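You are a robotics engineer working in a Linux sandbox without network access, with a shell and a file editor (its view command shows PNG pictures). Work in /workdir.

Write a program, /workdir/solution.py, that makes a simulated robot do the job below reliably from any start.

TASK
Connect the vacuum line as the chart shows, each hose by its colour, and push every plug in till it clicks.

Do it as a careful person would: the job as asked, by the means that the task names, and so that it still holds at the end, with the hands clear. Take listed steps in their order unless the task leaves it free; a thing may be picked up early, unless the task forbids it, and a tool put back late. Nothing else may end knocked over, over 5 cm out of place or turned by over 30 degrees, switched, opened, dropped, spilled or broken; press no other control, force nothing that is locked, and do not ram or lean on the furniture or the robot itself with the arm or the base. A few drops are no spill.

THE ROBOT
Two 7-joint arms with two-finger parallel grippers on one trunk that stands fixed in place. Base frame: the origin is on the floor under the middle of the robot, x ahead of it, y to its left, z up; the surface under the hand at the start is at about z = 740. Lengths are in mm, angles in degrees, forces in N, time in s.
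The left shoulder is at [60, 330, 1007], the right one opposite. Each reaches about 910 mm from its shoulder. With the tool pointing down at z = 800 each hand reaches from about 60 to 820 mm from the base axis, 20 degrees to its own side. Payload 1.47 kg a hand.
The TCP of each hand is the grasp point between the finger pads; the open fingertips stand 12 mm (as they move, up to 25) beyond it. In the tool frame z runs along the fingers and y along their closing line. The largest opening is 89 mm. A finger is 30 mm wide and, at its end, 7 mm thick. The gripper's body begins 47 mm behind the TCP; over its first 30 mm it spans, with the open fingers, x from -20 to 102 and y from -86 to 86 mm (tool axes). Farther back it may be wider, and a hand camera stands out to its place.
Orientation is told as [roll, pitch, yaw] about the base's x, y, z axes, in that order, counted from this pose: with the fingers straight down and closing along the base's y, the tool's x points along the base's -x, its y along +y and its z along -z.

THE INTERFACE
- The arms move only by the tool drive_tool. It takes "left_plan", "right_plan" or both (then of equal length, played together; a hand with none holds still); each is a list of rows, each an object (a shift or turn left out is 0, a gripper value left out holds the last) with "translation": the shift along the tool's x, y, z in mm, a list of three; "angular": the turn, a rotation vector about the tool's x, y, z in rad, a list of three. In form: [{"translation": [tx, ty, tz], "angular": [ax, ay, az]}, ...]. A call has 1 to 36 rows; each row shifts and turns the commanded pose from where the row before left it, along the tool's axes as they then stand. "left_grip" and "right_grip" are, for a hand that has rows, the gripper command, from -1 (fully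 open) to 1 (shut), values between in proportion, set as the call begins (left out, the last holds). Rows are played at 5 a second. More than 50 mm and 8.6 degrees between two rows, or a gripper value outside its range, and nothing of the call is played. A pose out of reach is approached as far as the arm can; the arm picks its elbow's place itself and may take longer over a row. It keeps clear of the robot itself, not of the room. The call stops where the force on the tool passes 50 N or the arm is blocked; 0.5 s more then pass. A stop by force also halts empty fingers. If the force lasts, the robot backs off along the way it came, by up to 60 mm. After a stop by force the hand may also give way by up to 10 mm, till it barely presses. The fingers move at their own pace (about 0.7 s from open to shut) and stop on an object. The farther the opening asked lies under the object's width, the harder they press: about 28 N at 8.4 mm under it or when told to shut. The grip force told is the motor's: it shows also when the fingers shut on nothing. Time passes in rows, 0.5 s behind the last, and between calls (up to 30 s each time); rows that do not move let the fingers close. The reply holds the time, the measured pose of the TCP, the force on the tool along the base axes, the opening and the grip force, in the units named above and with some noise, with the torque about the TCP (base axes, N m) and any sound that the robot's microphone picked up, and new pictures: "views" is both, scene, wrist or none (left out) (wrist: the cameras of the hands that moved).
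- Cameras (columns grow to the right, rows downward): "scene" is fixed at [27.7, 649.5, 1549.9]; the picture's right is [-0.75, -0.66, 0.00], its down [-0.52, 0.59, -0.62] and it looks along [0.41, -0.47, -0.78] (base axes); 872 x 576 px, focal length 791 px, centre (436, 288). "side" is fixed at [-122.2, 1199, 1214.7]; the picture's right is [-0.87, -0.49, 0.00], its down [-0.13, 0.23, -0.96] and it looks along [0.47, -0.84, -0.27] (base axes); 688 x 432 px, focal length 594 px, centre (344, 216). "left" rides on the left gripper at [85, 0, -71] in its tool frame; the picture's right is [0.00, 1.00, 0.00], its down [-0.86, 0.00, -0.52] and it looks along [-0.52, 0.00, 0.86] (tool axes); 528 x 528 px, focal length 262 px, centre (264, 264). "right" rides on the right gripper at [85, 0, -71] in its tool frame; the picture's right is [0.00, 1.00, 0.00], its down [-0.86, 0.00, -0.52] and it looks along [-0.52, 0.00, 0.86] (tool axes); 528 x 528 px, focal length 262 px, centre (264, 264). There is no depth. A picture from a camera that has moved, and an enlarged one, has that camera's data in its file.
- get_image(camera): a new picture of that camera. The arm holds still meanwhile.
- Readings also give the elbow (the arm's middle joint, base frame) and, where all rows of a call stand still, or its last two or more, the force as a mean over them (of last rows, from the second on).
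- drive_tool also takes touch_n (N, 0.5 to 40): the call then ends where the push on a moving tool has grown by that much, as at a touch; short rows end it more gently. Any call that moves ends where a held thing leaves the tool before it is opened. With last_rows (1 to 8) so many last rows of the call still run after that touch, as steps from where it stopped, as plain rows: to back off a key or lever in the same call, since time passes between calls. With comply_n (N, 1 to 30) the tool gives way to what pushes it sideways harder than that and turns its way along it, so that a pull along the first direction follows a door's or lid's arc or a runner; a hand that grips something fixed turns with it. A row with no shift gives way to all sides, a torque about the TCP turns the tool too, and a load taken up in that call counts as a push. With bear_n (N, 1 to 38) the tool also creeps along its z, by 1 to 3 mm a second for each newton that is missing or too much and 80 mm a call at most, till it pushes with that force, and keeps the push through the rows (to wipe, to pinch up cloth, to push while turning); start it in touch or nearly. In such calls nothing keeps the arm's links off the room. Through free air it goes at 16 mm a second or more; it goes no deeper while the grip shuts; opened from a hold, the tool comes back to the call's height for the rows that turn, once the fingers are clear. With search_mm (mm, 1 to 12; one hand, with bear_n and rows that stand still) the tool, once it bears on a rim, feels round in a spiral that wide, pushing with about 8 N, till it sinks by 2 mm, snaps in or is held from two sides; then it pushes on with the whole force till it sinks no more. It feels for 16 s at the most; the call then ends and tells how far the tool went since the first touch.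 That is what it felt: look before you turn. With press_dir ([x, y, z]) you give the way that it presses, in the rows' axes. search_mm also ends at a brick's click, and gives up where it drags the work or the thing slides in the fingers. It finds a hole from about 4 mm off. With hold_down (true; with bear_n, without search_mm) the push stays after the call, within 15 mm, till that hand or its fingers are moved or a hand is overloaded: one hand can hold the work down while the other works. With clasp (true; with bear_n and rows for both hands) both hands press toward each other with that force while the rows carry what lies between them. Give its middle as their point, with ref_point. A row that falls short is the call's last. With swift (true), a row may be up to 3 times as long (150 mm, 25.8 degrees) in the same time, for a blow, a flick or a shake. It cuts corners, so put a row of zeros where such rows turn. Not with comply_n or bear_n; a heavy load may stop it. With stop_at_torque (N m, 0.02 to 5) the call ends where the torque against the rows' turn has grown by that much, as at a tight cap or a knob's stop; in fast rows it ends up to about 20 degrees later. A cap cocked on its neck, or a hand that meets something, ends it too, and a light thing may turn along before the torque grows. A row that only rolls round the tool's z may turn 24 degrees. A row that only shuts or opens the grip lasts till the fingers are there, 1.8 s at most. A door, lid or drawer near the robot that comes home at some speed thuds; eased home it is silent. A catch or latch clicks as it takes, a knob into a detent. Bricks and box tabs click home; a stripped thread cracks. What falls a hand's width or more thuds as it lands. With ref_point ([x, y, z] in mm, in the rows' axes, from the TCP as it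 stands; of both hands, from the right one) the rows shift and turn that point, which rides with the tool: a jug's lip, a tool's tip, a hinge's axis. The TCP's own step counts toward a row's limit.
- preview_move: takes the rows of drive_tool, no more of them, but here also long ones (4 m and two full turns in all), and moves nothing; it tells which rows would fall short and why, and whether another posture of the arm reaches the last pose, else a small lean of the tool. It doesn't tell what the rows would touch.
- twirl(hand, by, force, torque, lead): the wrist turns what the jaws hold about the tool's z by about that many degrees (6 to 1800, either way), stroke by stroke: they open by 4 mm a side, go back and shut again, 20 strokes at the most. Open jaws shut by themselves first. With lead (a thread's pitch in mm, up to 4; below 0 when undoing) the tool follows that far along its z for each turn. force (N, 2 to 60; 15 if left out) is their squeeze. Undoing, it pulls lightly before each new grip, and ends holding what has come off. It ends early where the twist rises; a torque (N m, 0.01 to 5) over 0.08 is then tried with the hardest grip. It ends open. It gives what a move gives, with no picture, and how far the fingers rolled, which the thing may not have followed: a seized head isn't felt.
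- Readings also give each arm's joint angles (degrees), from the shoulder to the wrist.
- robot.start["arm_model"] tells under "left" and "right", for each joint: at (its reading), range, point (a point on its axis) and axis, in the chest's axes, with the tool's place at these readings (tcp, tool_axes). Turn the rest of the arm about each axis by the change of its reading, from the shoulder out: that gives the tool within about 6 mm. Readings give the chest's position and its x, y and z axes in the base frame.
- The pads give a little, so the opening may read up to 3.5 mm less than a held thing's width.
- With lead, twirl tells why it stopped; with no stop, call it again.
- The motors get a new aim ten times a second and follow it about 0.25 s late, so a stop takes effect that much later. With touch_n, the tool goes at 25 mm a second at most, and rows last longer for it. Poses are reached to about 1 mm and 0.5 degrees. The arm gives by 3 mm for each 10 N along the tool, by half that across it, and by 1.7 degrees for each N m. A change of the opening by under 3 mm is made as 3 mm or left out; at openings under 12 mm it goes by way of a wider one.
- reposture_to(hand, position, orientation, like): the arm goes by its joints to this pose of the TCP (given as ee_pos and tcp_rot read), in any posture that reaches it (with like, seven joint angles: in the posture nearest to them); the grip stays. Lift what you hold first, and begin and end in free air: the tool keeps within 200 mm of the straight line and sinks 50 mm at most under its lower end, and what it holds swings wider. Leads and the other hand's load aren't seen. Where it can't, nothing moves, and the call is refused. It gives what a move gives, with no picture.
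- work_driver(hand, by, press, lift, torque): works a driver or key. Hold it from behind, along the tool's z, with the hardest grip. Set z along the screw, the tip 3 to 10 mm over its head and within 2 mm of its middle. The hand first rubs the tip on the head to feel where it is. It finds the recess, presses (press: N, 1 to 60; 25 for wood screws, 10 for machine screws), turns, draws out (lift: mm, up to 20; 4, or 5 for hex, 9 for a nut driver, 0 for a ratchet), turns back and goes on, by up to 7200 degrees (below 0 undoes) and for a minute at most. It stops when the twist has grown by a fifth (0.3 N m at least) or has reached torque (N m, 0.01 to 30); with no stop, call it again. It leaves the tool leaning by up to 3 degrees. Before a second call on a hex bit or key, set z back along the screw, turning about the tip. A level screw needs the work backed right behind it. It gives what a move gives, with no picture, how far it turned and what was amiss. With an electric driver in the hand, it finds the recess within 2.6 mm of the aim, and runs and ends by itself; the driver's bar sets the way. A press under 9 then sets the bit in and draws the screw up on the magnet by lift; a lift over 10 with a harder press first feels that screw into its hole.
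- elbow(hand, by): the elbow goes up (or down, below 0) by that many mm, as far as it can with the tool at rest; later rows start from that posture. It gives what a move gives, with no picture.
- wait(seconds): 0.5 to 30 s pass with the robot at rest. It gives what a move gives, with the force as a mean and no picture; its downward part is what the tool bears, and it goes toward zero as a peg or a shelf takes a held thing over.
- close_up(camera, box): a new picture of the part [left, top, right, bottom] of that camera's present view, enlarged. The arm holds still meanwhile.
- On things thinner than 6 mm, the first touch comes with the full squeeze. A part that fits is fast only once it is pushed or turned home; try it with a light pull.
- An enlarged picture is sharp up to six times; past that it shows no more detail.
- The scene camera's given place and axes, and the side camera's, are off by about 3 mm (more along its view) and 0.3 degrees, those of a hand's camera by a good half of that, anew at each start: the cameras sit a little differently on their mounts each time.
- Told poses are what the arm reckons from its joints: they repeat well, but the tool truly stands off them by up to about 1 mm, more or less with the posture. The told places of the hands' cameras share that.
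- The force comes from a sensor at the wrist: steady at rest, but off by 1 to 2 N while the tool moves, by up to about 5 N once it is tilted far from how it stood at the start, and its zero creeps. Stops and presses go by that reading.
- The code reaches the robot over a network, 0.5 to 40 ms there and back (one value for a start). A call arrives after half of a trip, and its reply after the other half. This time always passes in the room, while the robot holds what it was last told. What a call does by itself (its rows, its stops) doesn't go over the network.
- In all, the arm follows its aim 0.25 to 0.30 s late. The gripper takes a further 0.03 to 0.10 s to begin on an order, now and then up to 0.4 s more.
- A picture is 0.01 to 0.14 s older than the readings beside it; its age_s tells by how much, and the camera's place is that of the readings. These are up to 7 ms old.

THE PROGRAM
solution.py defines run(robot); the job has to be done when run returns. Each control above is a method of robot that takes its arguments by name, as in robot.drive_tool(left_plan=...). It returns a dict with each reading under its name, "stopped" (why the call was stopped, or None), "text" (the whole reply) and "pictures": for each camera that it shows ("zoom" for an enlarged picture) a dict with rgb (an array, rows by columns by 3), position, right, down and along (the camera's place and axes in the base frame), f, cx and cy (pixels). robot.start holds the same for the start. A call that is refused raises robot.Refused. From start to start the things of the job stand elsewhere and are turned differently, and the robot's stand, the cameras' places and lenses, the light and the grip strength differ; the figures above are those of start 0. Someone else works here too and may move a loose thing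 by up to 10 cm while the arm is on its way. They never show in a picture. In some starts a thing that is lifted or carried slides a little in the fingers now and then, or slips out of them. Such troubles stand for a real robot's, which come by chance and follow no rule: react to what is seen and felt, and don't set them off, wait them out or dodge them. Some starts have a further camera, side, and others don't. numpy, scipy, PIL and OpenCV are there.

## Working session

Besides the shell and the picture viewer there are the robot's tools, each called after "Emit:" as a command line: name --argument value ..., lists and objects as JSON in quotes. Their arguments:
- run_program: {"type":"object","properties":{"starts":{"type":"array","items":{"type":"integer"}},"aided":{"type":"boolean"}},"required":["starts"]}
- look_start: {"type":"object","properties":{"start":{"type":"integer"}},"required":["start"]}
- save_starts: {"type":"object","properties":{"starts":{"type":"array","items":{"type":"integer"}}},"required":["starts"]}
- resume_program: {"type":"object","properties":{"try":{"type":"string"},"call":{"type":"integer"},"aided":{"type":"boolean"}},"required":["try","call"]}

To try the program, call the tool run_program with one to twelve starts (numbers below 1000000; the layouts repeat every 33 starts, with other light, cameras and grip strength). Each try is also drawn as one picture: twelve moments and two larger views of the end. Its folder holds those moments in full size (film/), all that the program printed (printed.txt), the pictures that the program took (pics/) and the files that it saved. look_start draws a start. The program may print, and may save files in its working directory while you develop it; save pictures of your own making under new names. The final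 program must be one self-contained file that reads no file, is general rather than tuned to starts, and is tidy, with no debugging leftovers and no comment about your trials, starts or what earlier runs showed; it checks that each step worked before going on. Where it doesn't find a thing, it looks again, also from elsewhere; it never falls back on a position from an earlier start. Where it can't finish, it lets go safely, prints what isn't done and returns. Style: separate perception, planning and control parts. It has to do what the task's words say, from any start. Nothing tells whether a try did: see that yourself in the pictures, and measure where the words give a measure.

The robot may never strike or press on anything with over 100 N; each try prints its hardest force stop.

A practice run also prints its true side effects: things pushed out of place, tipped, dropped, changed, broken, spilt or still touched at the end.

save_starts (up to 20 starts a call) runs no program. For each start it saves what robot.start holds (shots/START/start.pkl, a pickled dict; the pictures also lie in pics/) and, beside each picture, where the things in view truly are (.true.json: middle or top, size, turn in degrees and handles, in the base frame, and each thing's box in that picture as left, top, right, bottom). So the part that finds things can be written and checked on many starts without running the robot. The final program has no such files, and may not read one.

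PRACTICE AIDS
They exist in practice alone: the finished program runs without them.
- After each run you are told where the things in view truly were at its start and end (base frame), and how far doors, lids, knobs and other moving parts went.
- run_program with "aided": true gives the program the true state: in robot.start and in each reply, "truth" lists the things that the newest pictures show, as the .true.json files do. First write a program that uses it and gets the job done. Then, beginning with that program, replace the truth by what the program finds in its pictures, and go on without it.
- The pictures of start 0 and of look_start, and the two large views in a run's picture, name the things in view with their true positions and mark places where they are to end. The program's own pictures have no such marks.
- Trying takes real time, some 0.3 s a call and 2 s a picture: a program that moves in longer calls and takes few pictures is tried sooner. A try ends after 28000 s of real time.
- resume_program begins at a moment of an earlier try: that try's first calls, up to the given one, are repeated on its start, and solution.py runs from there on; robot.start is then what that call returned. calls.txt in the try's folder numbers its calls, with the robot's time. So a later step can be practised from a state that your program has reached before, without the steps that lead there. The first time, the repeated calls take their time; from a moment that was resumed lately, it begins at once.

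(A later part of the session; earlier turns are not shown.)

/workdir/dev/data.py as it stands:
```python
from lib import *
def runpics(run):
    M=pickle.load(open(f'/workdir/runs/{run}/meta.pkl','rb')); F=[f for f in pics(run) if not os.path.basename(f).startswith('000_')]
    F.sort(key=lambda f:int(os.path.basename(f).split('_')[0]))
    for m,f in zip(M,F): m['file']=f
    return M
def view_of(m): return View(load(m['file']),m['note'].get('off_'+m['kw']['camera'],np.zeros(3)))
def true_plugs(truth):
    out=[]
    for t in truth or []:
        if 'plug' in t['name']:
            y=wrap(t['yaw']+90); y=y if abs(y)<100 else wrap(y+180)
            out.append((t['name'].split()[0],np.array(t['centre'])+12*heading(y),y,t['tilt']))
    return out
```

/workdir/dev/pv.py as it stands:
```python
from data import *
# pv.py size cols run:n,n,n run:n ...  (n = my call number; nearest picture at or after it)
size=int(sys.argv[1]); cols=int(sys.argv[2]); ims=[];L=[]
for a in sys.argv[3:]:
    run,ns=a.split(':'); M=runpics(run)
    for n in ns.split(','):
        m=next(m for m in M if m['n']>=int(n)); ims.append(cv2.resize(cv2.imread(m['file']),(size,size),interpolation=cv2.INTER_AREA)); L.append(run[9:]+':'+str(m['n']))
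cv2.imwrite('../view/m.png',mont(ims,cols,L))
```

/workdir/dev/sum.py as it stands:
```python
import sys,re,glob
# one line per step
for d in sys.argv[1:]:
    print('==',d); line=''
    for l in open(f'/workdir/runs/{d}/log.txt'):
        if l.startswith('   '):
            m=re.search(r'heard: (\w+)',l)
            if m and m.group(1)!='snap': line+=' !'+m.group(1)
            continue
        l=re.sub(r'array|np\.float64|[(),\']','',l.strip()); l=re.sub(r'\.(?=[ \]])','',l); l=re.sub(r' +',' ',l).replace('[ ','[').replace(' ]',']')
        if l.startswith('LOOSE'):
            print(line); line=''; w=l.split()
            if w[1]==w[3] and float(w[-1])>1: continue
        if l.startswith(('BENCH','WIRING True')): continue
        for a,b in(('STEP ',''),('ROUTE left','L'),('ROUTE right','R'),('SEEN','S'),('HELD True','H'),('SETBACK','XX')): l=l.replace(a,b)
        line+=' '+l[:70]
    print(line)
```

View /workdir/view/m.png

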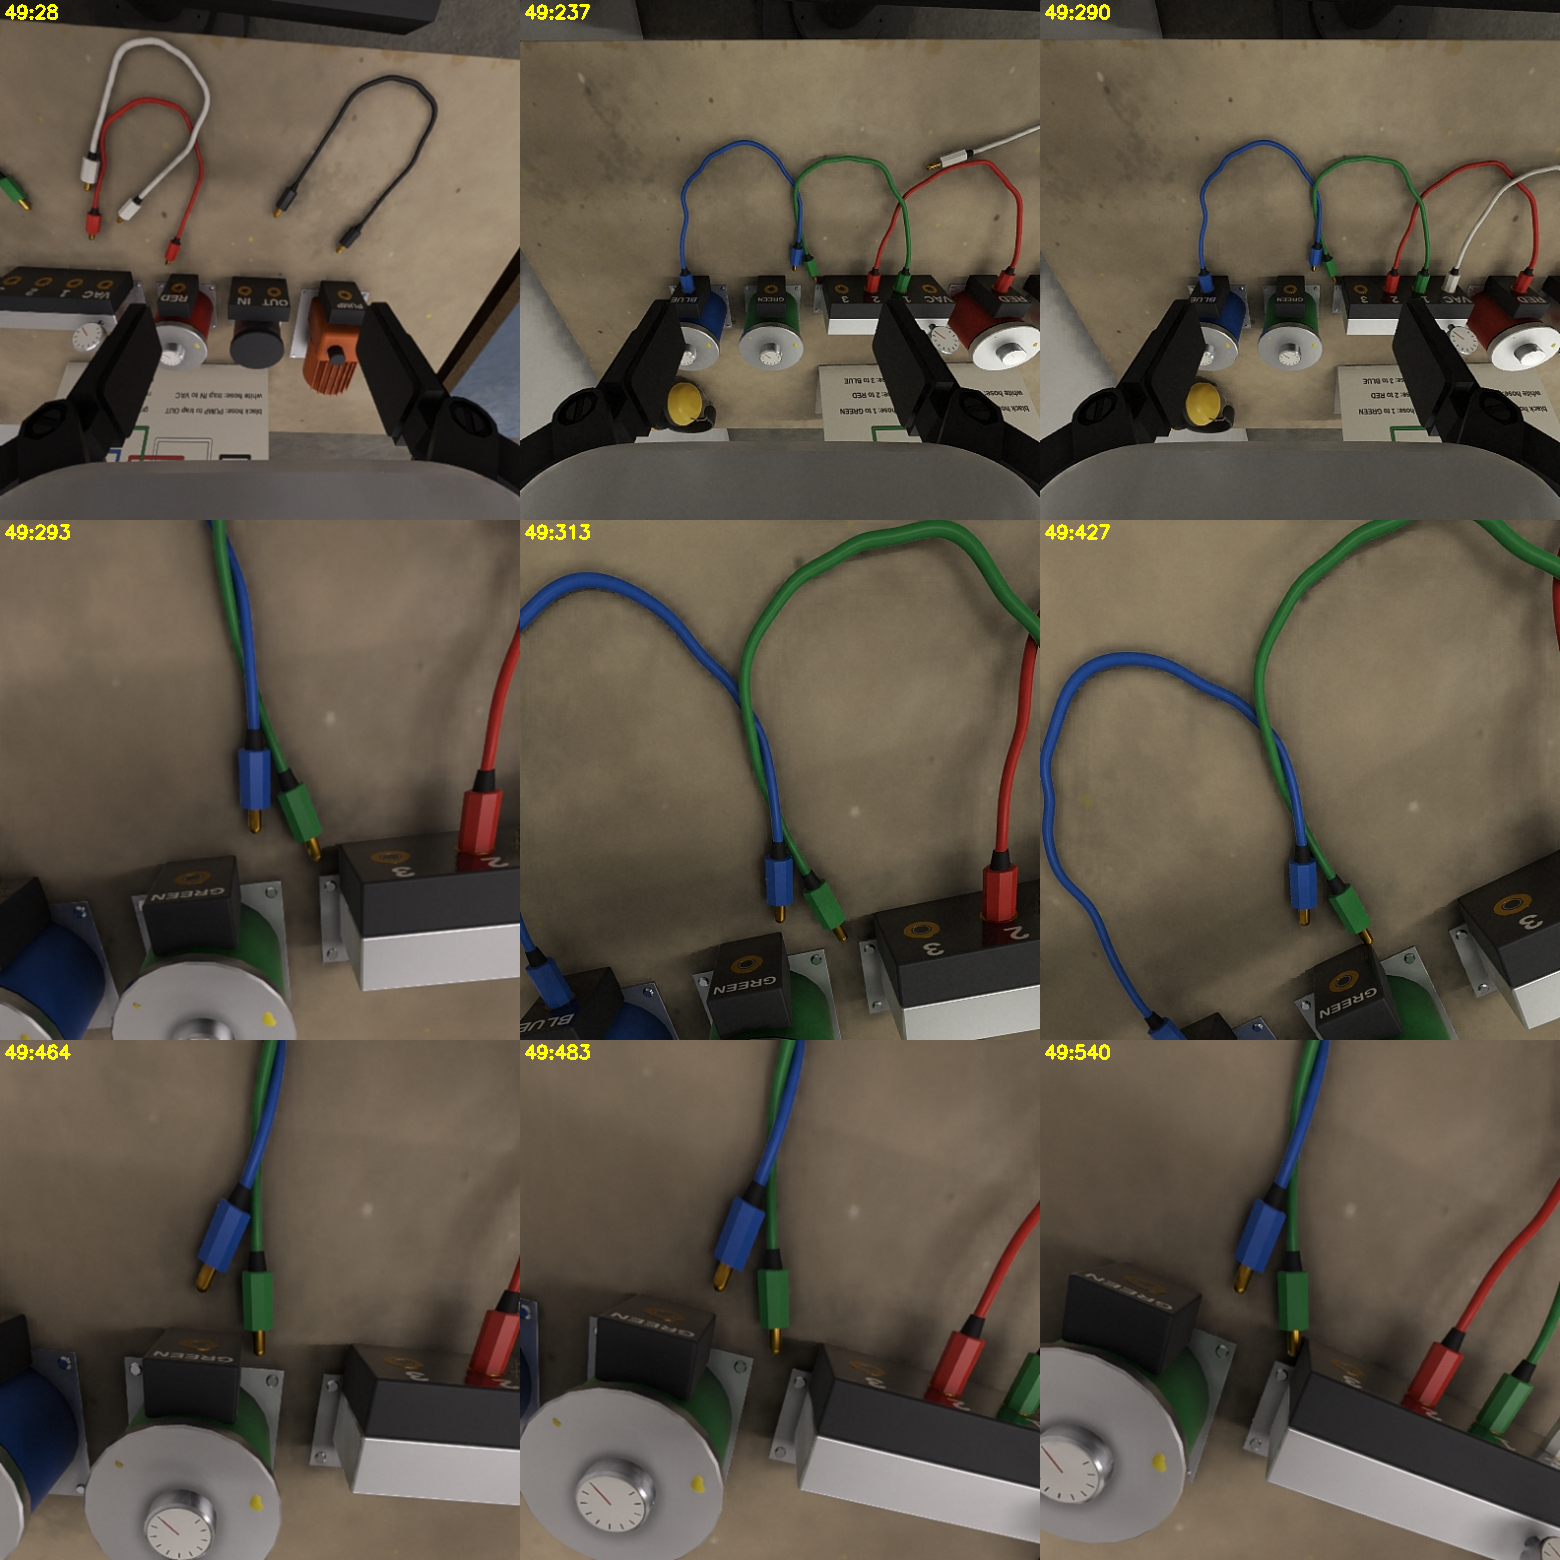

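```bash
cd /workdir; for s in 55 56 47 54 53; do python3 dev/sum.py 013_start$s | grep -E "==|PULL|SETBACK" | sed -E 's/S [0-9.]+ \[[^]]*\] -?[0-9]+ [0-9]+ hold None out [0-9.]+ //' | cut -c1-230; done; cd dev; python3 pv.py 400 4 013_start55:255,274,293,306 013_start56:297,314,331 013_start47:295 013_start54:296 013_start53:244,255,262
```

```text
== 013_start55
 6 #218 green [-115 -228] -33 -> 8 R 8 S 1.58 [3.8 1.2 -0.1] 0 90 hold None out 0.0 PULL 62.0 [-165 -193] -37 4.4 [-48 36] R 8
 7 #235 green [-51 -130] -48 -> 5 R 8 S 1.78 [2.8 0.2 -0.1] -2 90 hold None out 0.0 PULL 14.0 [-62 -121] -48 -6.7 [-76 25] R 8 XX the fingers did not get down to the bench
 8 #252 green [-148 -253] -59 -> 8 R 8 S 1.62 [2.4 1 -0.1] 1 90 hold None out 0.0 PULL 62.0 [-181 -201] -59 7.6 [-25 41] R 8
 9 #269 green [-158 -237] -60 -> 8 R 8 S 1.6 [2.1 0.7 -0.1] 1 90 hold None out 0.0 PULL 62.0 [-189 -185] -60 5.6 [-30 52] R 8
 10 #286 green [-166 -214] -61 -> 8 R 8 S 1.57 [3.3 1.1 -0.1] 0 90 hold None out 0.0 PULL 66.0 [-199 -158] -61 5.4 [-29 53] R 8
 11 #303 green [-169 -195] -62 -> 8 R 8 S 1.63 [2.8 0.5 -0.1] -1 90 hold None out 0.0 PULL 78.0 [-204 -128] -66 6.2 [-36 80] R 8
== 013_start56
 9 #294 blue [-99 -225] 32 -> 7 R 8 S 1.6 [0.2 -0.1 0.2] 1 90 hold None out 36.0 PULL 46.0 [-138 -251] 33 5.8 [-34 -22] R 8 XX the fingers closed on something else
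 10 #311 blue [-98 -225] 32 -> 7 R 8 S 1.56 [0.4 0.2 0.2] 1 90 hold None out 36.0 PULL 46.0 [-137 -250] 34 5.4 [-33 -22] R 8 XX the fingers closed on something else
 11 #328 blue [-98 -225] 34 -> 7 R 8 S 1.6 [1.4 0.2 0.2] 0 90 hold None out 36.0 PULL 46.0 [-136 -250] 34 5.2 [-33 -22] R 8 XX the fingers closed on something else
 12 #345 blue [-98 -224] 35 -> 7 R 8 S 1.6 [1.3 0.3 0.2] -2 90 hold None out 36.0 PULL 50.0 [-139 -252] 36 9.8 [-32 -23] R 8
== 013_start47
 9 #292 white [-124 72] -18 -> 4 R 8 S 1.48 [3.6 -1.1 0.3] -1 90 hold None out 36.0 PULL 54.0 [-176 86] -22 5.6 [-32 24] R 8 XX the fingers closed on something else
 10 #313 white [-133 49] -47 -> 4 R 8 S 1.59 [2.6 0.2 0.3] 0 90 hold None out 0.0 PULL 58.0 [-173 87] -48 5.6 [-32 35] R 8
== 013_start54
 9 #293 white [-123 88] 3 -> 4 R 8 PULL 54.0 [-176 88] -10 6.4 [-47 8] R 8 XX the fingers closed on something else
 10 #311 white [-135 51] -47 -> 4 R 8 S 1.57 [2.8 -0.7 0.3] 0 90 hold None out 0.0 PULL 54.0 [-172 90] -47 6.2 [-34 21] R 8
== 013_start53
```

View /workdir/view/m.png

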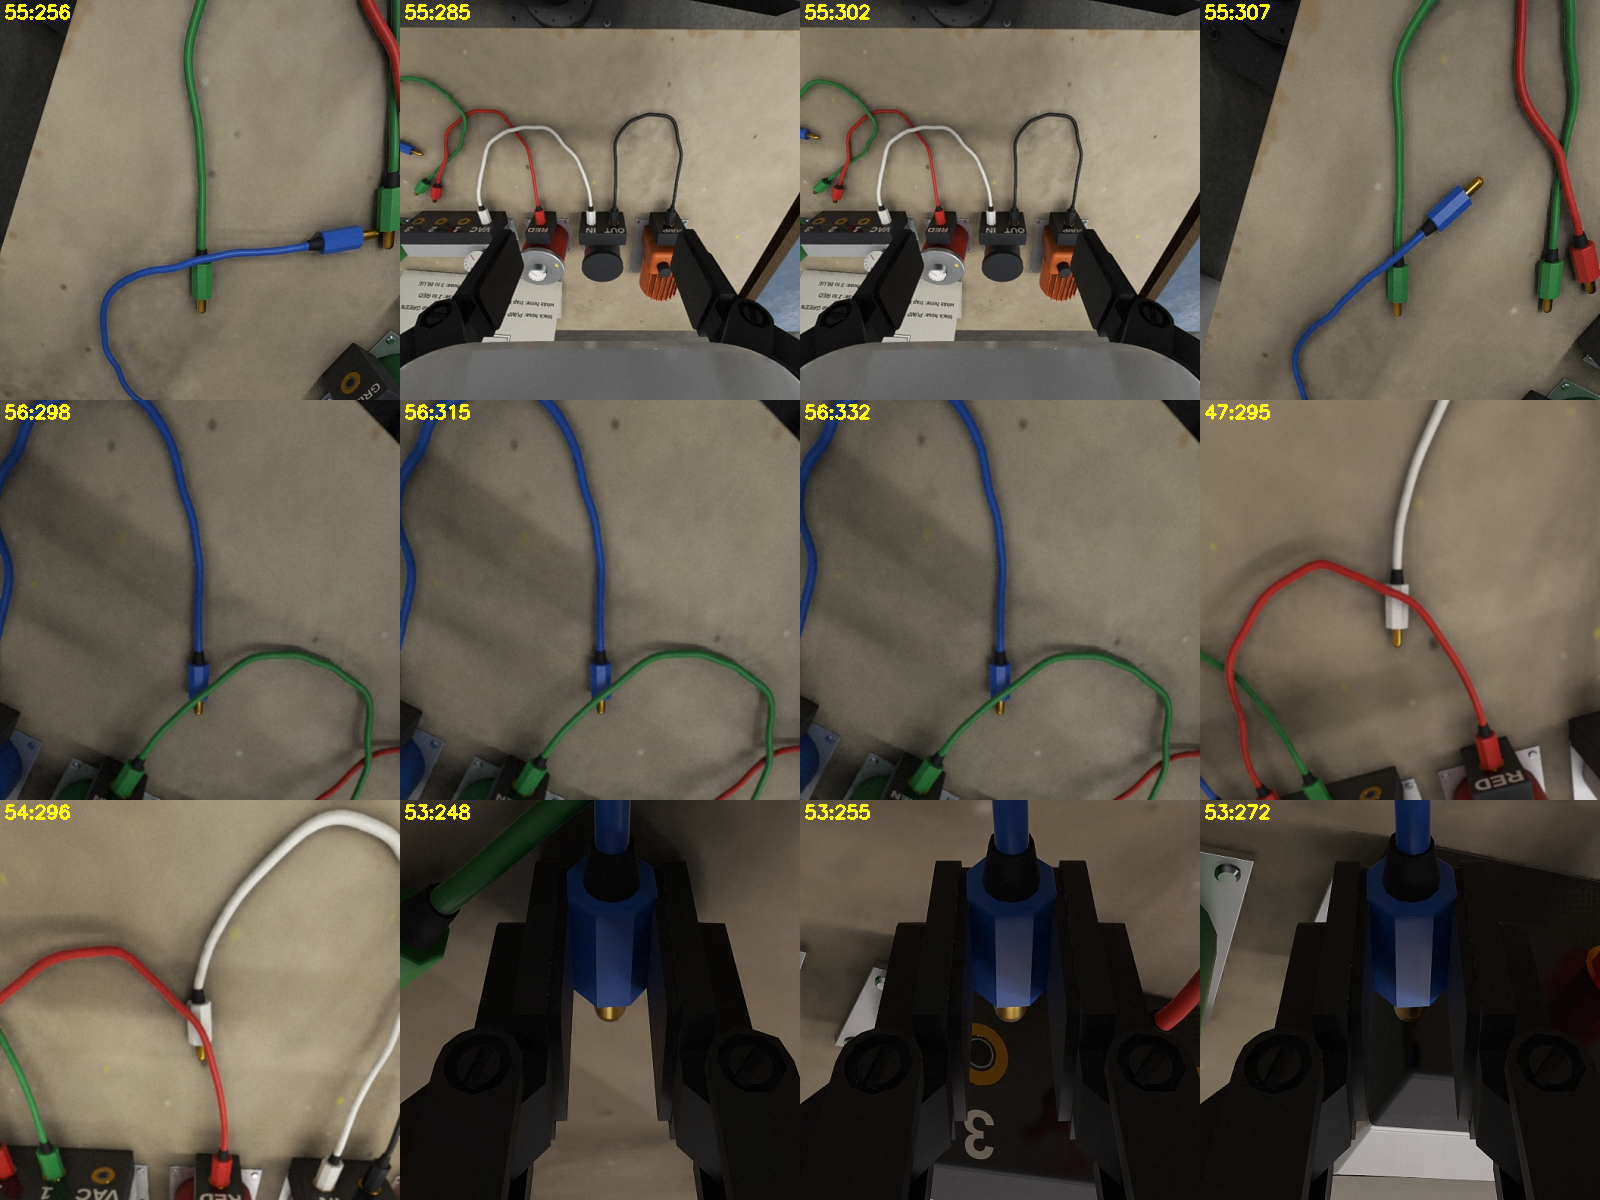

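```bash
cd /workdir; cat dev/det.sh; bash dev/det.sh 013_start56 302 307 150; bash dev/det.sh 013_start47 301 306 150;  bash dev/det.sh 013_start54 300 305 150; bash dev/det.sh 013_start53 250 290 170 | grep -v " press "; grep -E "ring |BENCH" runs/013_start53/log.txt | cut -c1-150
```

```text
#!/bin/bash
# det.sh run from to : compact call log
awk -v a=$2 -v b=$3 '/^   #/{n=substr($1,2)+0} n>=a&&n<=b' /workdir/runs/$1/log.txt | grep -v ' pic[0-9]' | sed -E 's/ +/ /g; s/\[ /[/g; s/ \]/]/g; s/; the commanded pose is now the measured one//; s/\((left|right) hand\)//; s/the force on the tool changed by as much as was asked.*/T/; s/the (left|right) tool went since the first touch/went/; s/ e \[[^]]*\]//; s/ q \[[^]]*\]//; s/ t=[0-9.]* dri//; s/stopped in row/row/; s/\.([] ])/\1/g' | cut -c1-${4:-200}
 #302 r descend [487 -263.4 758.6] [0 -8 42.1] F [0.3 0.7 0] w 24.0 0.1 row 8 : T
 #303 r take [487 -263.5 758.7] [0 -8 42.1] F [0.2 0.6 0.1] w 10.9 28.1
SETBACK the fingers closed on something else
 #304 r withdraw [487 -263.5 758.7] [0 -8 42.1] F [0.2 0.5 -0.1] w 29.9 0.1
 #305 r withdraw [482.7 -265.4 856.9] [0 -8.1 42.1] F [0.1 0.6 -0.1] w 29.9 0.1
 #306 r withdraw [482.7 -265.8 971.3] [0 -8.2 42.1] F [-0.1 0.7 -0.1] w 29.9 0.0
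 #307 r withdraw [482.8 -265.9 971.6] [0.1 -8.2 42.2] F [0 0.7 0] w 88.7 0.1
 #301 r descend [482.7 57.4 783.6] [-0.1 -8.1 -27.6] F [0.2 -0.5 0.9] w 17.7 0.0
 #302 r descend [482.7 57.8 781.3] [0 -8.1 -27.6] F [0.3 -0.8 2.1] w 17.7 0.0 row 5 : T
 #303 r take [482.9 58.1 782.2] [0 -8.1 -27.6] F [0.5 0.3 2.3] w 3.1 25.6
SETBACK the fingers closed on something else
 #304 r withdraw [482.6 57.6 781.3] [0 -8.1 -27.6] F [0.4 -0.3 0.5] w 29.9 0.1
 #305 r withdraw [478.5 57.5 874.8] [0.1 -8.1 -27.6] F [0.5 -0.4 0] w 29.9 0.0
 #306 r withdraw [478.5 57.8 988.6] [0 -8.1 -27.6] F [0.4 -0.6 -0.3] w 29.9 0.0
 #300 r descend [522.5 151.1 777.8] [0.1 -8.1 -16.8] F [0.1 0.4 0.4] w 19.6 0.4
 #301 r descend [522.4 152.4 777.3] [0.1 -8.1 -16.8] F [0.7 0.2 1.1] w 19.6 0.3 row 4 : T
 #302 r take [522.8 151.5 777.6] [0.2 -8.1 -16.8] F [0.4 0.9 0.8] w 2.8 28.1
SETBACK the fingers closed on something else
 #303 r withdraw [521.5 151.5 777.6] [0.1 -8.1 -16.8] F [0.1 0.2 0.4] w 29.7 0.1
 #304 r withdraw [518.8 153.3 869.3] [0.2 -8.1 -16.9] F [0.1 0.3 0.6] w 29.7 0.0
 #305 r withdraw [518.9 153.4 984.4] [-0.1 -8 -16.8] F [0.2 0 0.4] w 29.7 0.1
 #250 r plug_in [485.8 -214.2 826.2] [-0.1 -8.2 54.6] F [0.1 0.2 -0.4] w 16.8 27.4
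 #251 r plug_in [541.7 -181 826.4] [0 -9.5 26.6] F [0.2 0.2 -0.4] w 16.8 28.1 right hand out of reach, approached as far as the arm can: row 14 (row 14: joint 1, 7 at its
 #252 r plug_in [543.7 -181.6 825.1] [0.4 -9.4 25.5] F [0.1 0.2 -0.1] w 16.8 28.0 right hand out of reach, approached as far as the arm can: row 1 (row 1: joint 1, 7 at i
 held 0.67 [-0.1 -0.1 -0] -1 err [0.9 -0.5 0.1 -1]
RING none
 #254 r aim [545.8 -180.7 824.3] [1.2 -9.7 24.7] F [0.1 0.3 -0.3] w 16.8 27.8 right hand out of reach, approached as far as the arm can: row 2 (row 2: joint 1, 7 at its e
 held 0.71 [-0.8 -0.2 -0] -1 err [-0.7 -0.1 0.4 -0.7]
 ring [0.9 0.2 0.3]
 #256 r aim [548.8 -181.1 823] [1.7 -9.6 23.7] F [0.1 0.4 -0.2] w 16.8 27.9 right hand out of reach, approached as far as the arm can: row 2 (row 2: joint 1, 7 at its end
 held 0.73 [0.3 0.4 0.1] -1 err [0.3 -0.5 0.2 -0.8]
 ring [-0.3 0 0.3]
 #258 r aim [551.1 -182.3 821.6] [2.5 -9.8 22.3] F [0.2 0.2 -0.2] w 16.8 27.7 right hand out of reach, approached as far as the arm can: row 2 (row 2: joint 1, 7 at its e
 #259 r aim [553.6 -181.3 821.6] [3.1 -10.1 21.2] F [0.3 0.2 -0.2] w 16.8 28.3 right hand out of reach, approached as far as the arm can: row 2 (row 2: joint 1, 7 at its 
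 #260 r insert [557.2 -181.7 820.4] [3.6 -10 20.7] F [0.2 0.4 -0.4] w 16.8 27.7 right hand out of reach, approached as far as the arm can: row 3 (row 3: joint 1, 7 at its
 held 0.7 [-0.2 -0.4 0.4] 0 err [-0.2 -0.4 1.3 -1]
PUSH False [-16 -27.4 20]
 #273 r insert [605 -183.3 822.1] [3.8 -10.4 20.2] F [0.2 0.4 -0.3] w 16.8 27.9 right hand out of reach, approached as far as the arm can: row 1 (row 1: joint 1, 7 at its
 held 0.7 [-0.1 0.1 0.1] 0 err [-0.4 -0.3 1 -1]
RING none
 #275 r aim [604.7 -184.1 821.3] [4.3 -10.2 19.6] F [0.2 0.3 -0.1] w 16.8 28.2 right hand out of reach, approached as far as the arm can: row 1 (row 1: joint 1, 7 at its 
 held 0.71 [-0.4 -0.1 -0.3] 0 err [-0.2 -0.1 0.9 -1.5]
RING none
 #277 r aim [603.6 -183.5 821] [4.3 -10.2 19.6] F [0.2 0.4 0] w 16.8 27.9 right hand out of reach, approached as far as the arm can: row 1 (row 1: joint 1, 7 at its end (
 held 0.72 [0.7 0.1 0.1] 0 err [0.7 0.5 0.6 -0.9]
RING none
 #279 r aim [602.8 -184.1 819.9] [5 -10.4 19.1] F [0.3 0.3 -0.2] w 16.8 28.3 right hand out of reach, approached as far as the arm can: row 1 (row 1: joint 1, 7 at its en
 #280 r aim [602.3 -184.2 819.4] [4.9 -10.5 18.5] F [0.1 0.5 0] w 16.8 28.1 right hand out of reach, approached as far as the arm can: row 1 (row 1: joint 1, 7 at its end
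 #281 r insert [602.1 -184 819.4] [5.6 -10.8 18] F [0 0.5 -0.2] w 16.8 27.6 right hand out of reach, approached as far as the arm can: row 2 (row 2: joint 1, 7 at its end
 #282 r insert [621.7 -186.7 820.7] [5.8 -9.7 18.2] F [-1.4 -0.8 0.2] w 16.8 28.3 right hand out of reach, approached as far as the arm can: row 5 (row 5: joint 1, 7 at i
 held 0.68 [-0.5 -0.2 -0.3] -2 err [-0.2 -0.6 1.1 -1.5]
 #286 r press_home [622 -186.8 820.9] [6 -9.1 18.4] F [0.2 0.5 0.1] w 23.5 0.0
REGRIP -0.2
 #287 r grip_in_socket [621 -185.8 818.7] [6 -9.1 17.4] F [0.2 0.5 0.3] w 23.5 0.1 right hand out of reach, approached as far as the arm can: row 2 (row 2: joint 1, 7 at 
 #288 r plug_in [612.2 -185.9 814.1] [7.5 -9.8 15] F [0.3 0.5 0.2] w 23.5 0.0 right hand out of reach, approached as far as the arm can: row 7 (row 7: joint 1, 7 at its e
 #289 r plug_in [610.2 -185.7 815.1] [7.7 -10.2 14.4] F [0.1 0.5 0.2] w 23.5 0.1 right hand out of reach, approached as far as the arm can: row 2 (row 2: joint 1, 7 at it
 #290 r plug_in [610.2 -183.4 790.4] [8.1 -9.9 14.9] F [-0.1 0.5 -0.4] w 23.5 0.0 row 8 : T
SETBACK the fingers did not get round the plug
BENCH [632.9 -15.2 745.8] 1.5 inf true top 744.7 [array([-1.5,  0.9, -1.9]), array([-1.9,  1.4, -3.2])]
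BENCH [633.6 -15.2 745.2] 1.5 303.0 true top 744.7 [array([-1.5,  0.9, -1.9]), array([-1.9,  1.4, -3.2])]
   ring [0.9 0.5 0.1]
   ring [-0.7  0.2  0.2]
   ring [ 0.5  0.4 -0. ]
   ring [-2.4 -0.3  0. ]
   ring [-1.2 -0.  -0.2]
   ring [-2.   0.4  0.4]
   ring [ 0.6 -0.1 -0.1]
   ring [0.9 0.2 0.3]
   ring [-0.3  0.   0.3]
   ring [-0.6 -0.5 -0.1]
   ring [-1.   0.3  0.4]
   ring [-0.1 -0.7 -0.1]
```

```bash
cd /workdir; cat src/20_sockets.py src/35_held.py
```

```text
def amber(rgb):
    """How strongly each pixel has the yellow-brown of brass pins and socket rings."""
    return np.minimum(rgb[..., 0], 1.6 * rgb[..., 1]) - 1.3 * rgb[..., 2]


def ring_outline():
    angles = np.linspace(0, 2 * np.pi, 40, endpoint=False)
    radial = np.column_stack([0 * angles, np.cos(angles), np.sin(angles)])
    along = np.cross([1, 0, 0], radial)
    return Outline.join([Outline(RING_OUTER * radial, along, radial), Outline(RING_INNER * radial, along, -radial)])


def fit_ring(view, guess, yaw, depth_spread, reaches=(2, 1, 0.5)):
    """The middle of the socket ring near `guess`, and the share of its rim that shows."""
    sight = unit(guess - view.camera.place)
    side = unit(np.cross(UP, sight))
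    ways = np.array([side, np.cross(sight, side), sight])
    axes = frame(yaw)
    values, found = fit_outline(view, amber(view.rgb), ring_outline(),
                                lambda shift, points: points @ axes.T + guess + shift @ ways,
                                (5, 5, depth_spread), reaches, 10)
    return guess + values @ ways, found.mean()


def find_ring(view, guess, yaw):
    """The middle of the empty socket near `guess` in a view from close by, or None."""
    for aside, up in product((0, -5, 5), repeat=2):
        middle, share = fit_ring(view, guess + frame(yaw) @ [0, aside, up], yaw, 6, (4, 3, 2, 1, 0.5))
        if share > 0.6 and np.linalg.norm(middle - guess) < 15:
            return middle
    return None


def find_rings(view, yaw):
    """The middles of all empty socket rings in a view; their distance is judged by their size."""
    hue, saturation, value = cv2.split(cv2.cvtColor(smooth(view.rgb, 0.8) / 255, cv2.COLOR_RGB2HSV))
    mask = ((hue > 24) & (hue < 56) & (saturation > 0.55) & (value > 0.12)).astype(np.uint8)
    contours, nesting = cv2.findContours(mask, cv2.RETR_CCOMP, cv2.CHAIN_APPROX_NONE)
    rings = []
    for index, contour in enumerate(contours):
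        if nesting[0, index, 2] < 0 or len(contour) < 20:
            continue
        pixels = contour[:, 0].astype(float)
        guess = view.on_plane(cv2.fitEllipse(contour)[0], (NOMINAL_BENCH + SOCKET_HEIGHT) * UP, UP)
        if not 100 < view.camera.local(guess)[2] < 1200:
            continue
        radii = np.linalg.norm(view.on_plane(pixels, guess, heading(yaw)) - guess, axis=1) / RING_OUTER
        if radii.min() > 0.5 and radii.max() < 1.6:
            middle, share = fit_ring(view, guess, yaw, 40)
            if share > 0.6:
                rings.append(middle)
    return rings


class Bench:
    """The row of sockets from left to right, the way into them, the bench top and its depth before them.

    Its pose is at the foot of the panels, in the middle of the row: x into the sockets, y to the left.
    """

    def __init__(self, rings, yaw, top):
        self.rings, self.yaw, self.top = rings, yaw, top
        self.depth = np.inf
        self.pose = Pose(np.r_[(rings[0, :2] + rings[-1, :2]) / 2, top], frame(yaw))
        self.row = self.pose.local(rings)[:, 1]

    def point(self, place, height=BODY_RADIUS):
        """The point in the base frame that lies over a place in the bench's frame."""
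        return self.pose.apply([*place, height])


def find_bench(views, yaw=0.0, top=None):
    """The sockets that stand in one level row, from several views; None if there is no such row."""
    sightings = [(view.camera.place, ring) for view in views for ring in find_rings(view, yaw)]
    if len(sightings) < 3:
        return None
    eyes, rings = (np.array(part) for part in zip(*sightings))
    height = np.median(rings[:, 2]) if top is None else top + SOCKET_HEIGHT
    rings = eyes + (rings - eyes) * ((height - eyes[:, 2]) / (rings - eyes)[:, 2])[:, None]

    lines = [abs((rings - a) @ unit(np.cross(b - a, UP))) < 12
             for a in rings for b in rings if b[1] - a[1] > 80]
    if not lines:
        return None
    rings = rings[max(lines, key=np.sum)]
    rings = rings[np.argsort(-rings[:, 1])]
    sockets = np.array([group.mean(0) for group in np.split(rings, np.nonzero(np.diff(rings[:, 1]) < -22)[0] + 1)])
    slope = np.polyfit(sockets[:, 1], sockets[:, 0], 1)[0]
    return Bench(sockets, -np.degrees(np.arctan(slope)), height - SOCKET_HEIGHT)


def plug_edges():
    """The edges of a plug that show from behind and above, in its own frame: points and their directions."""
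    def rim(x, radius, angle):
        return np.array([x, radius * np.sin(np.radians(angle)), radius * np.cos(np.radians(angle))])

    corner, rear, end = BODY_RADIUS / np.cos(np.pi / 8), -BODY_LENGTH, -BODY_LENGTH - BOOT_LENGTH
    edges = [(rim(0, corner, angle), rim(0, corner, angle + 45), 12) for angle in (-67.5, -22.5, 22.5)]
    edges += [(rim(rear, corner - 0.3, angle), rim(rear, corner - 0.3, angle + 45), 5)
              for angle in (-157.5, -67.5, -22.5, 22.5, 112.5)]
    edges += [(rim(x, radius, angle), rim(x, radius, angle + 30), count) for angle in range(-90, 90, 30)
              for x, radius, count in ((rear, BOOT_RADII[0], 3), (end, HOSE_RADIUS, 2))]
    edges += [(rim(rear, BOOT_RADII[0], angle), rim(end, BOOT_RADII[1], angle), 5) for angle in (-97, 97)]
    edges += [(rim(rear, corner, angle), rim(0, corner, angle), 5) for angle in (-22.5, 22.5)]
    return (np.concatenate([np.linspace(a, b, 2 * count + 1)[1::2] for a, b, count in edges]),
            np.concatenate([np.tile(unit(b - a), (count, 1)) for a, b, count in edges]))


def fit_plug_pose(view, expected, reach, spread):
    """The pose of a plug seen from close by, and how well its edges show (0 to 1).

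    It is sought within `reach` of the expected pose and thought likely within `spread`;
    both give the shift ahead, to the left and up, and the angle by which the pin is raised.
    """
    image = smooth(np.sqrt(view.rgb + 4), 0.25 * view.scale(expected.place))
    slopes = np.gradient(image, axis=1) + 1j * np.gradient(image, axis=0)
    power = (abs(slopes) ** 2).sum(2)
    grain = (slopes ** 2).sum(2) / (power + 2 * np.sqrt(power * np.median(power)) + 3 * np.median(power))
    points, directions = plug_edges()

    def axes_of(values):
        return expected.axes @ Rotation.from_rotvec(np.outer(values[:, 3], [0, -1, 0]), degrees=True).as_matrix()

    def rate(values, grain):
        axes, places = axes_of(values).transpose(0, 2, 1), expected.apply(values[:, None, :3])
        pixels = view.project(points @ axes + places)
        normals = unit(view.project((points + directions) @ axes + places) - pixels) @ [1j, -1]
        shown = (sample(grain, pixels) * normals.conj() ** 2).real.mean(1)
        return shown, shown - 0.02 * np.log1p(((values / spread) ** 2)).sum(1)

    steps = np.array([1.0, 0.6, 1.0, 3.0])
    counts = (np.asarray(reach) / steps).astype(int)
    values = steps * np.array(list(product(*(range(-count, count + 1) for count in counts))))
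    blur = 0.3 * view.scale(expected.place)
    merit = rate(values, 1.5 * (smooth(grain.real, blur) + 1j * smooth(grain.imag, blur)))[1]
    nudges = np.array(list(product(*((-1, 0, 1) if count else (0,) for count in counts))))
    for kept, share in ((30, 0.4), (8, 0.2), (2, 0.1)):
        values = (values[np.argsort(-merit)[:kept], None] + share * steps * nudges).reshape(-1, 4)
        shown, merit = rate(values, grain)
    best = merit.argmax()
    return Pose(expected.apply(values[best, :3]), axes_of(values)[best]), shown[best]


def find_held_plug(view, expected):
    """The pose of the plug between the fingers, or None if none shows there."""
    pose, shown = fit_plug_pose(view, expected, reach=(9, 0.7, 6, 33), spread=(3, 1, 1, 10))
    return pose if shown > 0.3 else None


def plug_gap(view, ring, yaw):
    """How far the plug in the socket at `ring` stands out from its seat, or None if no plug shows there."""
    expected = Pose(ring - 5 * heading(yaw), frame(yaw))
    pose, shown = fit_plug_pose(view, expected, reach=(9, 4, 0, 0), spread=(30, 10, 1, 1))
    return (ring - pose.place) @ heading(yaw) if shown > 0.3 else None
```

```bash
cd /workdir; awk '/^   #/{n=substr($1,2)+0} n>=240&&n<=252' runs/013_start53/log.txt | sed -E 's/ +/ /g' | cut -c1-420 | grep -v pic; grep -l "out of reach" runs/01[23]*/log.txt; grep -h "out of reach" runs/01[23]*/log.txt | awk '{print $5}' | sort | uniq -c; grep -rl "preview_move" runs/*/calls.txt | head -3; bash dev/det.sh 013_start51 322 345 200 | grep -v " press "
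```

```text
LOOSE 3 of 3 min score 1.51
STEP 7 #241 blue [-142. -182.] 52 -> 7 
 #242 t=396.1 rep r reposture [ 512.5 -178.5 965.4] [ 0.2 -0.1 53.4] F [0.2 0.3 0. ] w 88.8 0.0 q [ 85 4 -68 115 5 63 142] e [ 112 -293 1298]
ROUTE right 8
SEEN 1.8 (array([ 1.3, -0.2, -0.5]), 1, 89) hold (14.0, 6.0, 8) out 0.0
 #244 t=397.7 dri r descend [ 485.4 -215.2 880.9] [-0.1 -7.7 54.5] F [0.4 0.1 0.2] w 24.9 0.1 q [ 90 -10 -76 136 -7 40 144] e [ 111 -369 1298]
 #245 t=402.5 dri r descend [ 486. -213.7 779.6] [-0.1 -8.2 54.6] F [0.3 0.2 0.2] w 24.9 0.1 q [ 137 -21 -127 139 -27 24 157] e [ 186 -390 1270]
 #246 t=404.5 dri r descend [ 486. -215.5 772. ] [-0.1 -8.2 54.6] F [0.3 0.4 0.2] w 24.9 0.0 q [ 138 -22 -129 139 -29 23 158] e [ 192 -392 1267] stopped in row 7 (right hand): the force on the tool changed by as much as was asked; the commanded pose now lies on the row's line, as far along as t
 #247 t=405.4 dri r take [ 485.9 -215.2 772.1] [-0.2 -8.2 54.6] F [0.3 0.4 0.1] w 16.8 28.4 q [ 139 -22 -129 139 -29 23 158] e [ 192 -392 1267]
 held 0.63 [-0.7 0.5 -0.1] -2 err [ 0.9 0.2 -0.3 -1.2]
 #249 t=406.7 dri r plug_in [ 485.6 -215. 775.3] [-0.1 -8.2 54.6] F [ 0.2 0.3 -0.1] w 16.8 27.9 q [ 138 -21 -128 140 -28 24 158] e [ 189 -391 1268]
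 #250 t=409.4 dri r plug_in [ 485.8 -214.2 826.2] [-0.1 -8.2 54.6] F [ 0.1 0.2 -0.4] w 16.8 27.4 q [ 123 -13 -110 139 -14 30 148] e [ 148 -375 1288]
 #251 t=412.8 dri r plug_in [ 541.7 -181. 826.4] [ 0. -9.5 26.6] F [ 0.2 0.2 -0.4] w 16.8 28.1 q [ 175 -14 -159 129 -7 29 175] e [ 180 -321 1279] right hand out of reach, approached as far as the arm can: row 14 (row 14: joint 1, 7 at its end (1 is at the shoulder); short by 3.0 mm and 1.0 degre
 #252 t=413.5 dri r plug_in [ 543.7 -181.6 825.1] [ 0.4 -9.4 25.5] F [ 0.1 0.2 -0.1] w 16.8 28.0 q [ 175 -15 -159 128 -7 29 176] e [ 183 -321 1278] right hand out of reach, approached as far as the arm can: row 1 (row 1: joint 1, 7 at its end (1 is at the shoulder); short by 4.0 mm and 1.0 degrees
runs/013_start53/log.txt
      8 aim
      1 grip_in_socket
      4 insert
      4 plug_in
runs/004_start0/calls.txt
PUSH True [0.8 0.2 0.3]
 #323 r withdraw [541.1 -357.4 792.4] [0.1 -8.3 -5.4] F [-0.3 -0.1 0.4] w 29.7 0.1
 #324 r withdraw [536.3 -357.5 859.6] [0.1 -8.3 -5.4] F [-0.1 0 -0.1] w 29.7 0.0
 gap 0 1.1 0.6
 gap 1 0.9 0.66
 gap 2 0.7 0.83
 gap 3 0.6 0.78
 gap 4 -0.8 0.69
 gap 5 0.3 0.69
 gap 6 0.4 0.76
 gap 7 0.3 0.82
 gap 8 -0.4 0.79
 gap 9 -1.1 0.75
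END real 557
```

```bash
cd /workdir; cat src/50_kinematics.py; cat dev/exp_base.py; cat dev/build.sh
```

```text
# ======================================================================================
# Planning
# ======================================================================================

class Kinematics:
    """One arm's geometry, from the model that the robot tells."""

    def __init__(self, model, chest):
        self.rest = np.array(model["at"], float)
        self.low, self.high = np.array(model["range"], float).T
        self.points = chest.apply(model["point"])
        self.axes = np.array(model["axis"], float) @ chest.axes.T
        self.tool = chest @ Pose(np.array(model["tcp"], float), np.array(model["tool_axes"], float).T)
        self.shoulder, elbow, wrist = self.points[[0, 3, 5]]
        self.length = np.linalg.norm(elbow - self.shoulder) + np.linalg.norm(wrist - elbow)
        self.wrist_in_tool = self.tool.local(wrist)

    def forward(self, joints):
        """The tool's pose and the places of elbow and wrist."""
        turns = Rotation.from_rotvec(self.axes * np.radians(joints - self.rest)[:, None]).as_matrix()
        axes, shift, places = np.eye(3), np.zeros(3), []
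        for turn, point in zip(turns, self.points):
            places.append(axes @ point + shift)
            shift = shift + axes @ (point - turn @ point)
            axes = axes @ turn
        return Pose(shift, axes) @ self.tool, places[3], places[5]

    def spare_reach(self, tool):
        """How much farther the arm could stretch at this pose of the tool."""
        shoulder = tool.local(self.shoulder)
        across = np.hypot(*shoulder[:2]) - np.hypot(*self.wrist_in_tool[:2])
        return self.length - np.hypot(across, shoulder[2] - self.wrist_in_tool[2])

    def bearing(self, place):
        return yaw_of(place - self.shoulder)

    def strain(self, joints):
        """How far each joint is into the last tenth of its range, which the arm tries to keep out of."""
        margin = 0.1 * (self.high - self.low)
        return np.maximum(0, np.maximum(joints - self.high + margin, self.low + margin - joints))

    def first_guess(self, tool, winding, swing=0.0):
        """A rough posture with the wrist rolled toward one end (`winding` is -1 or 1)."""
        shoulder = self.bearing(tool.place) * np.sign(self.axes[0, 2])
        return np.array([shoulder + winding * swing, 0.5 * swing, -winding * swing, 100, 0, 80, 140 * winding])

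    def solve(self, tool, guess, ease=0.1):
        """The posture near `guess` with the least elbow swing and, weighted by `ease`, joint strain; or None."""
        def residuals(joints):
            pose, elbow, wrist = self.forward(joints)
            swing = (elbow - self.shoulder) @ heading(self.bearing(wrist) + 90)
            return np.r_[pose.place - tool.place, 200 * (pose.axes - tool.axes).ravel(),
                         ease * self.strain(joints), 0.004 * swing, 0.002 * (joints - guess)]

        fit = least_squares(residuals, np.clip(guess, self.low + 5, self.high - 5),
                            bounds=(self.low + 4, self.high - 4), max_nfev=60)
        return fit.x if np.linalg.norm(fit.fun[:12]) < 2 else None



np.set_printoptions(precision=1, suppress=True, linewidth=220)
def log(*a): print(*a, file=open('log.txt','a'))
class XArm(Arm):
    def __init__(s,link,hand): s.link=link; s.hand=hand
def setup(robot,hand,yaw):
    global A,B,INW,P0
    A=XArm(Link(robot),hand); B=frame(yaw); INW=heading(yaw); P0=A.pose
def st(tag,r=None):
    ex=[l[:60] for l in (r['text'].split('\n') if r else []) if l.startswith(('heard','stopped'))]
    rot=np.degrees(Rotation.from_matrix(A.pose.axes@P0.axes.T).as_rotvec())@B
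    log(tag,(A.pose.place-P0.place)@B,'r',rot,'F',A.reading('wrist_force')@B,'T',10*A.reading('torque')@B,*ex)
def rel(shift,turn=np.zeros(3),n=1,**k):
    ax=A.pose.axes
    return A.play([{'translation':(shift@ax/n).tolist(),'angular':(turn@ax/n).tolist()}]*n,**k)
def tr(colour):
    r=A.link.call('get_image',camera=A.hand)
    l=[t for t in r['truth'] if t['name'].startswith(colour) and 'plug' in t['name']]
    t=min(l,key=lambda t:np.linalg.norm(np.array(t['centre'])-A.pose.place))
    log('  plug',(np.array(t['centre'])-A.pose.place)@B,t['yaw'],t['tilt'])
def back():
    st(' unload',rel(-20*INW,n=10,touch_n=3))
    st(' out',A.move(P0,step=3)); r=A.move(P0,step=3)
    if 'heard' in r['text']: st(' out2',r); A.move(P0,step=3)
#!/bin/bash
cd /workdir; cat src/[0-9]*.py "$@" > solution.py; python3 -c "import ast;ast.parse(open('solution.py').read())"
```

```bash
cd /workdir; grep -n "preview" runs/004_start0/calls.txt | head -3 | cut -c1-300; grep -i -A3 "preview\|would" runs/004_start0/printed.txt runs/004_start0/log.txt 2>/dev/null | cut -c1-500 | head -14; grep -E "blocked" runs/013_start51/log.txt | sed -E 's/ +/ /g' | cut -c1-400; awk '/^   #/{n=substr($1,2)+0} n>=324&&n<=330' runs/013_start51/log.txt | sed -E 's/ +/ /g' | cut -c1-330 | grep -v pic; sed -n 240,244p runs/013_start53/calls.txt | cut -c1-150
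```

```text
2:2 7.3 s preview_move
runs/004_start0/printed.txt:left hand would fall short: row 3, 4 (row 3: joint 7 at its end (1 is at the shoulder); short by 0.0 mm and 41.0 degrees; no clear posture reaches the last pose from here; it does with the tool turned by [10.0, -11.0, 0.0] degrees about the base axes)
runs/004_start0/printed.txt-go [449. 317. 800.] [0 0 1] -> 10.3 [448.0, 316.4, 799.8] [0.0, 0.1, 1.1] F [-0.1, 0.1, 0.0] T [-0.02, -0.01, 0.0] w 32.0 0.0 [  96  -35  -96  142  -51   47 -140] []
runs/004_start0/printed.txt-rel [0.3 0.  0. ] None -> 11.0 [449.2, 317.0, 799.9] [0.0, 0.0, 1.2] F [0.0, 0.0, 0.0] T [-0.01, -0.01, 0.0] w 32.0 0.0 [  96  -35  -96  142  -51   47 -140] []
runs/004_start0/printed.txt-rel [0.3 0.  0. ] None -> 11.8 [449.4, 316.8, 800.0] [0.0, 0.0, 1.2] F [-0.1, 0.2, -0.1] T [-0.03, -0.02, 0.0] w 32.0 0.0 [  96  -35  -96  142  -51   47 -140] []
 #325 t=509.3 dri r withdraw [ 536.5 -358.3 860.2] [ 0. -8.3 -5.3] F [-0.1 0.1 0.3] w 29.7 0.0 q [ -83 38 85 128 -53 51 -141] e [ 135 -508 1234] the right forearm leant on something, up to 51 N hardest press of base, trunk or arm so far: 49 N stops so far: 1 stopped in row 2 (right hand): the arm was blocked (forearm on something outside); the commanded pose is now the measured one
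 #324 t=506.4 dri r withdraw [ 536.3 -357.5 859.6] [ 0.1 -8.3 -5.4] F [-0.1 0. -0.1] w 29.7 0.0 q [ -32 6 29 133 -5 34 -174] e [ 138 -349 1294]
 #325 t=509.3 dri r withdraw [ 536.5 -358.3 860.2] [ 0. -8.3 -5.3] F [-0.1 0.1 0.3] w 29.7 0.0 q [ -83 38 85 128 -53 51 -141] e [ 135 -508 1234] the right forearm leant on something, up to 51 N hardest press of base, trunk or arm so far: 49 N stops so far: 1 stopped in row 2 (right hand): the arm was blocked (forearm on somethin
 #326 t=510.7 dri r withdraw [ 536.6 -358.4 860.3] [ 0. -8.3 -5.3] F [-0.1 0.2 0. ] w 88.9 0.1 q [ -83 38 85 128 -53 51 -141] e [ 135 -508 1233] hardest press of base, trunk or arm so far: 49 N stops so far: 1
 #327 t=513.5 rep r reposture [ 414.7 -201.7 1024.4] [-0.3 0. -5.4] F [-0.3 0. 0.5] w 88.9 0.1 q [ 20 -20 0 127 0 72 -154] e [ 14 -346 1301] hardest press of base, trunk or arm so far: 49 N stops so far: 1
 gap 0 1.1 0.6
 gap 1 0.9 0.66
 gap 2 0.7 0.83
240 387.8 s get_image
241 387.9 s get_image
242 396.1 s reposture_to
243 396.1 s close_up
244 397.7 s drive_tool
```

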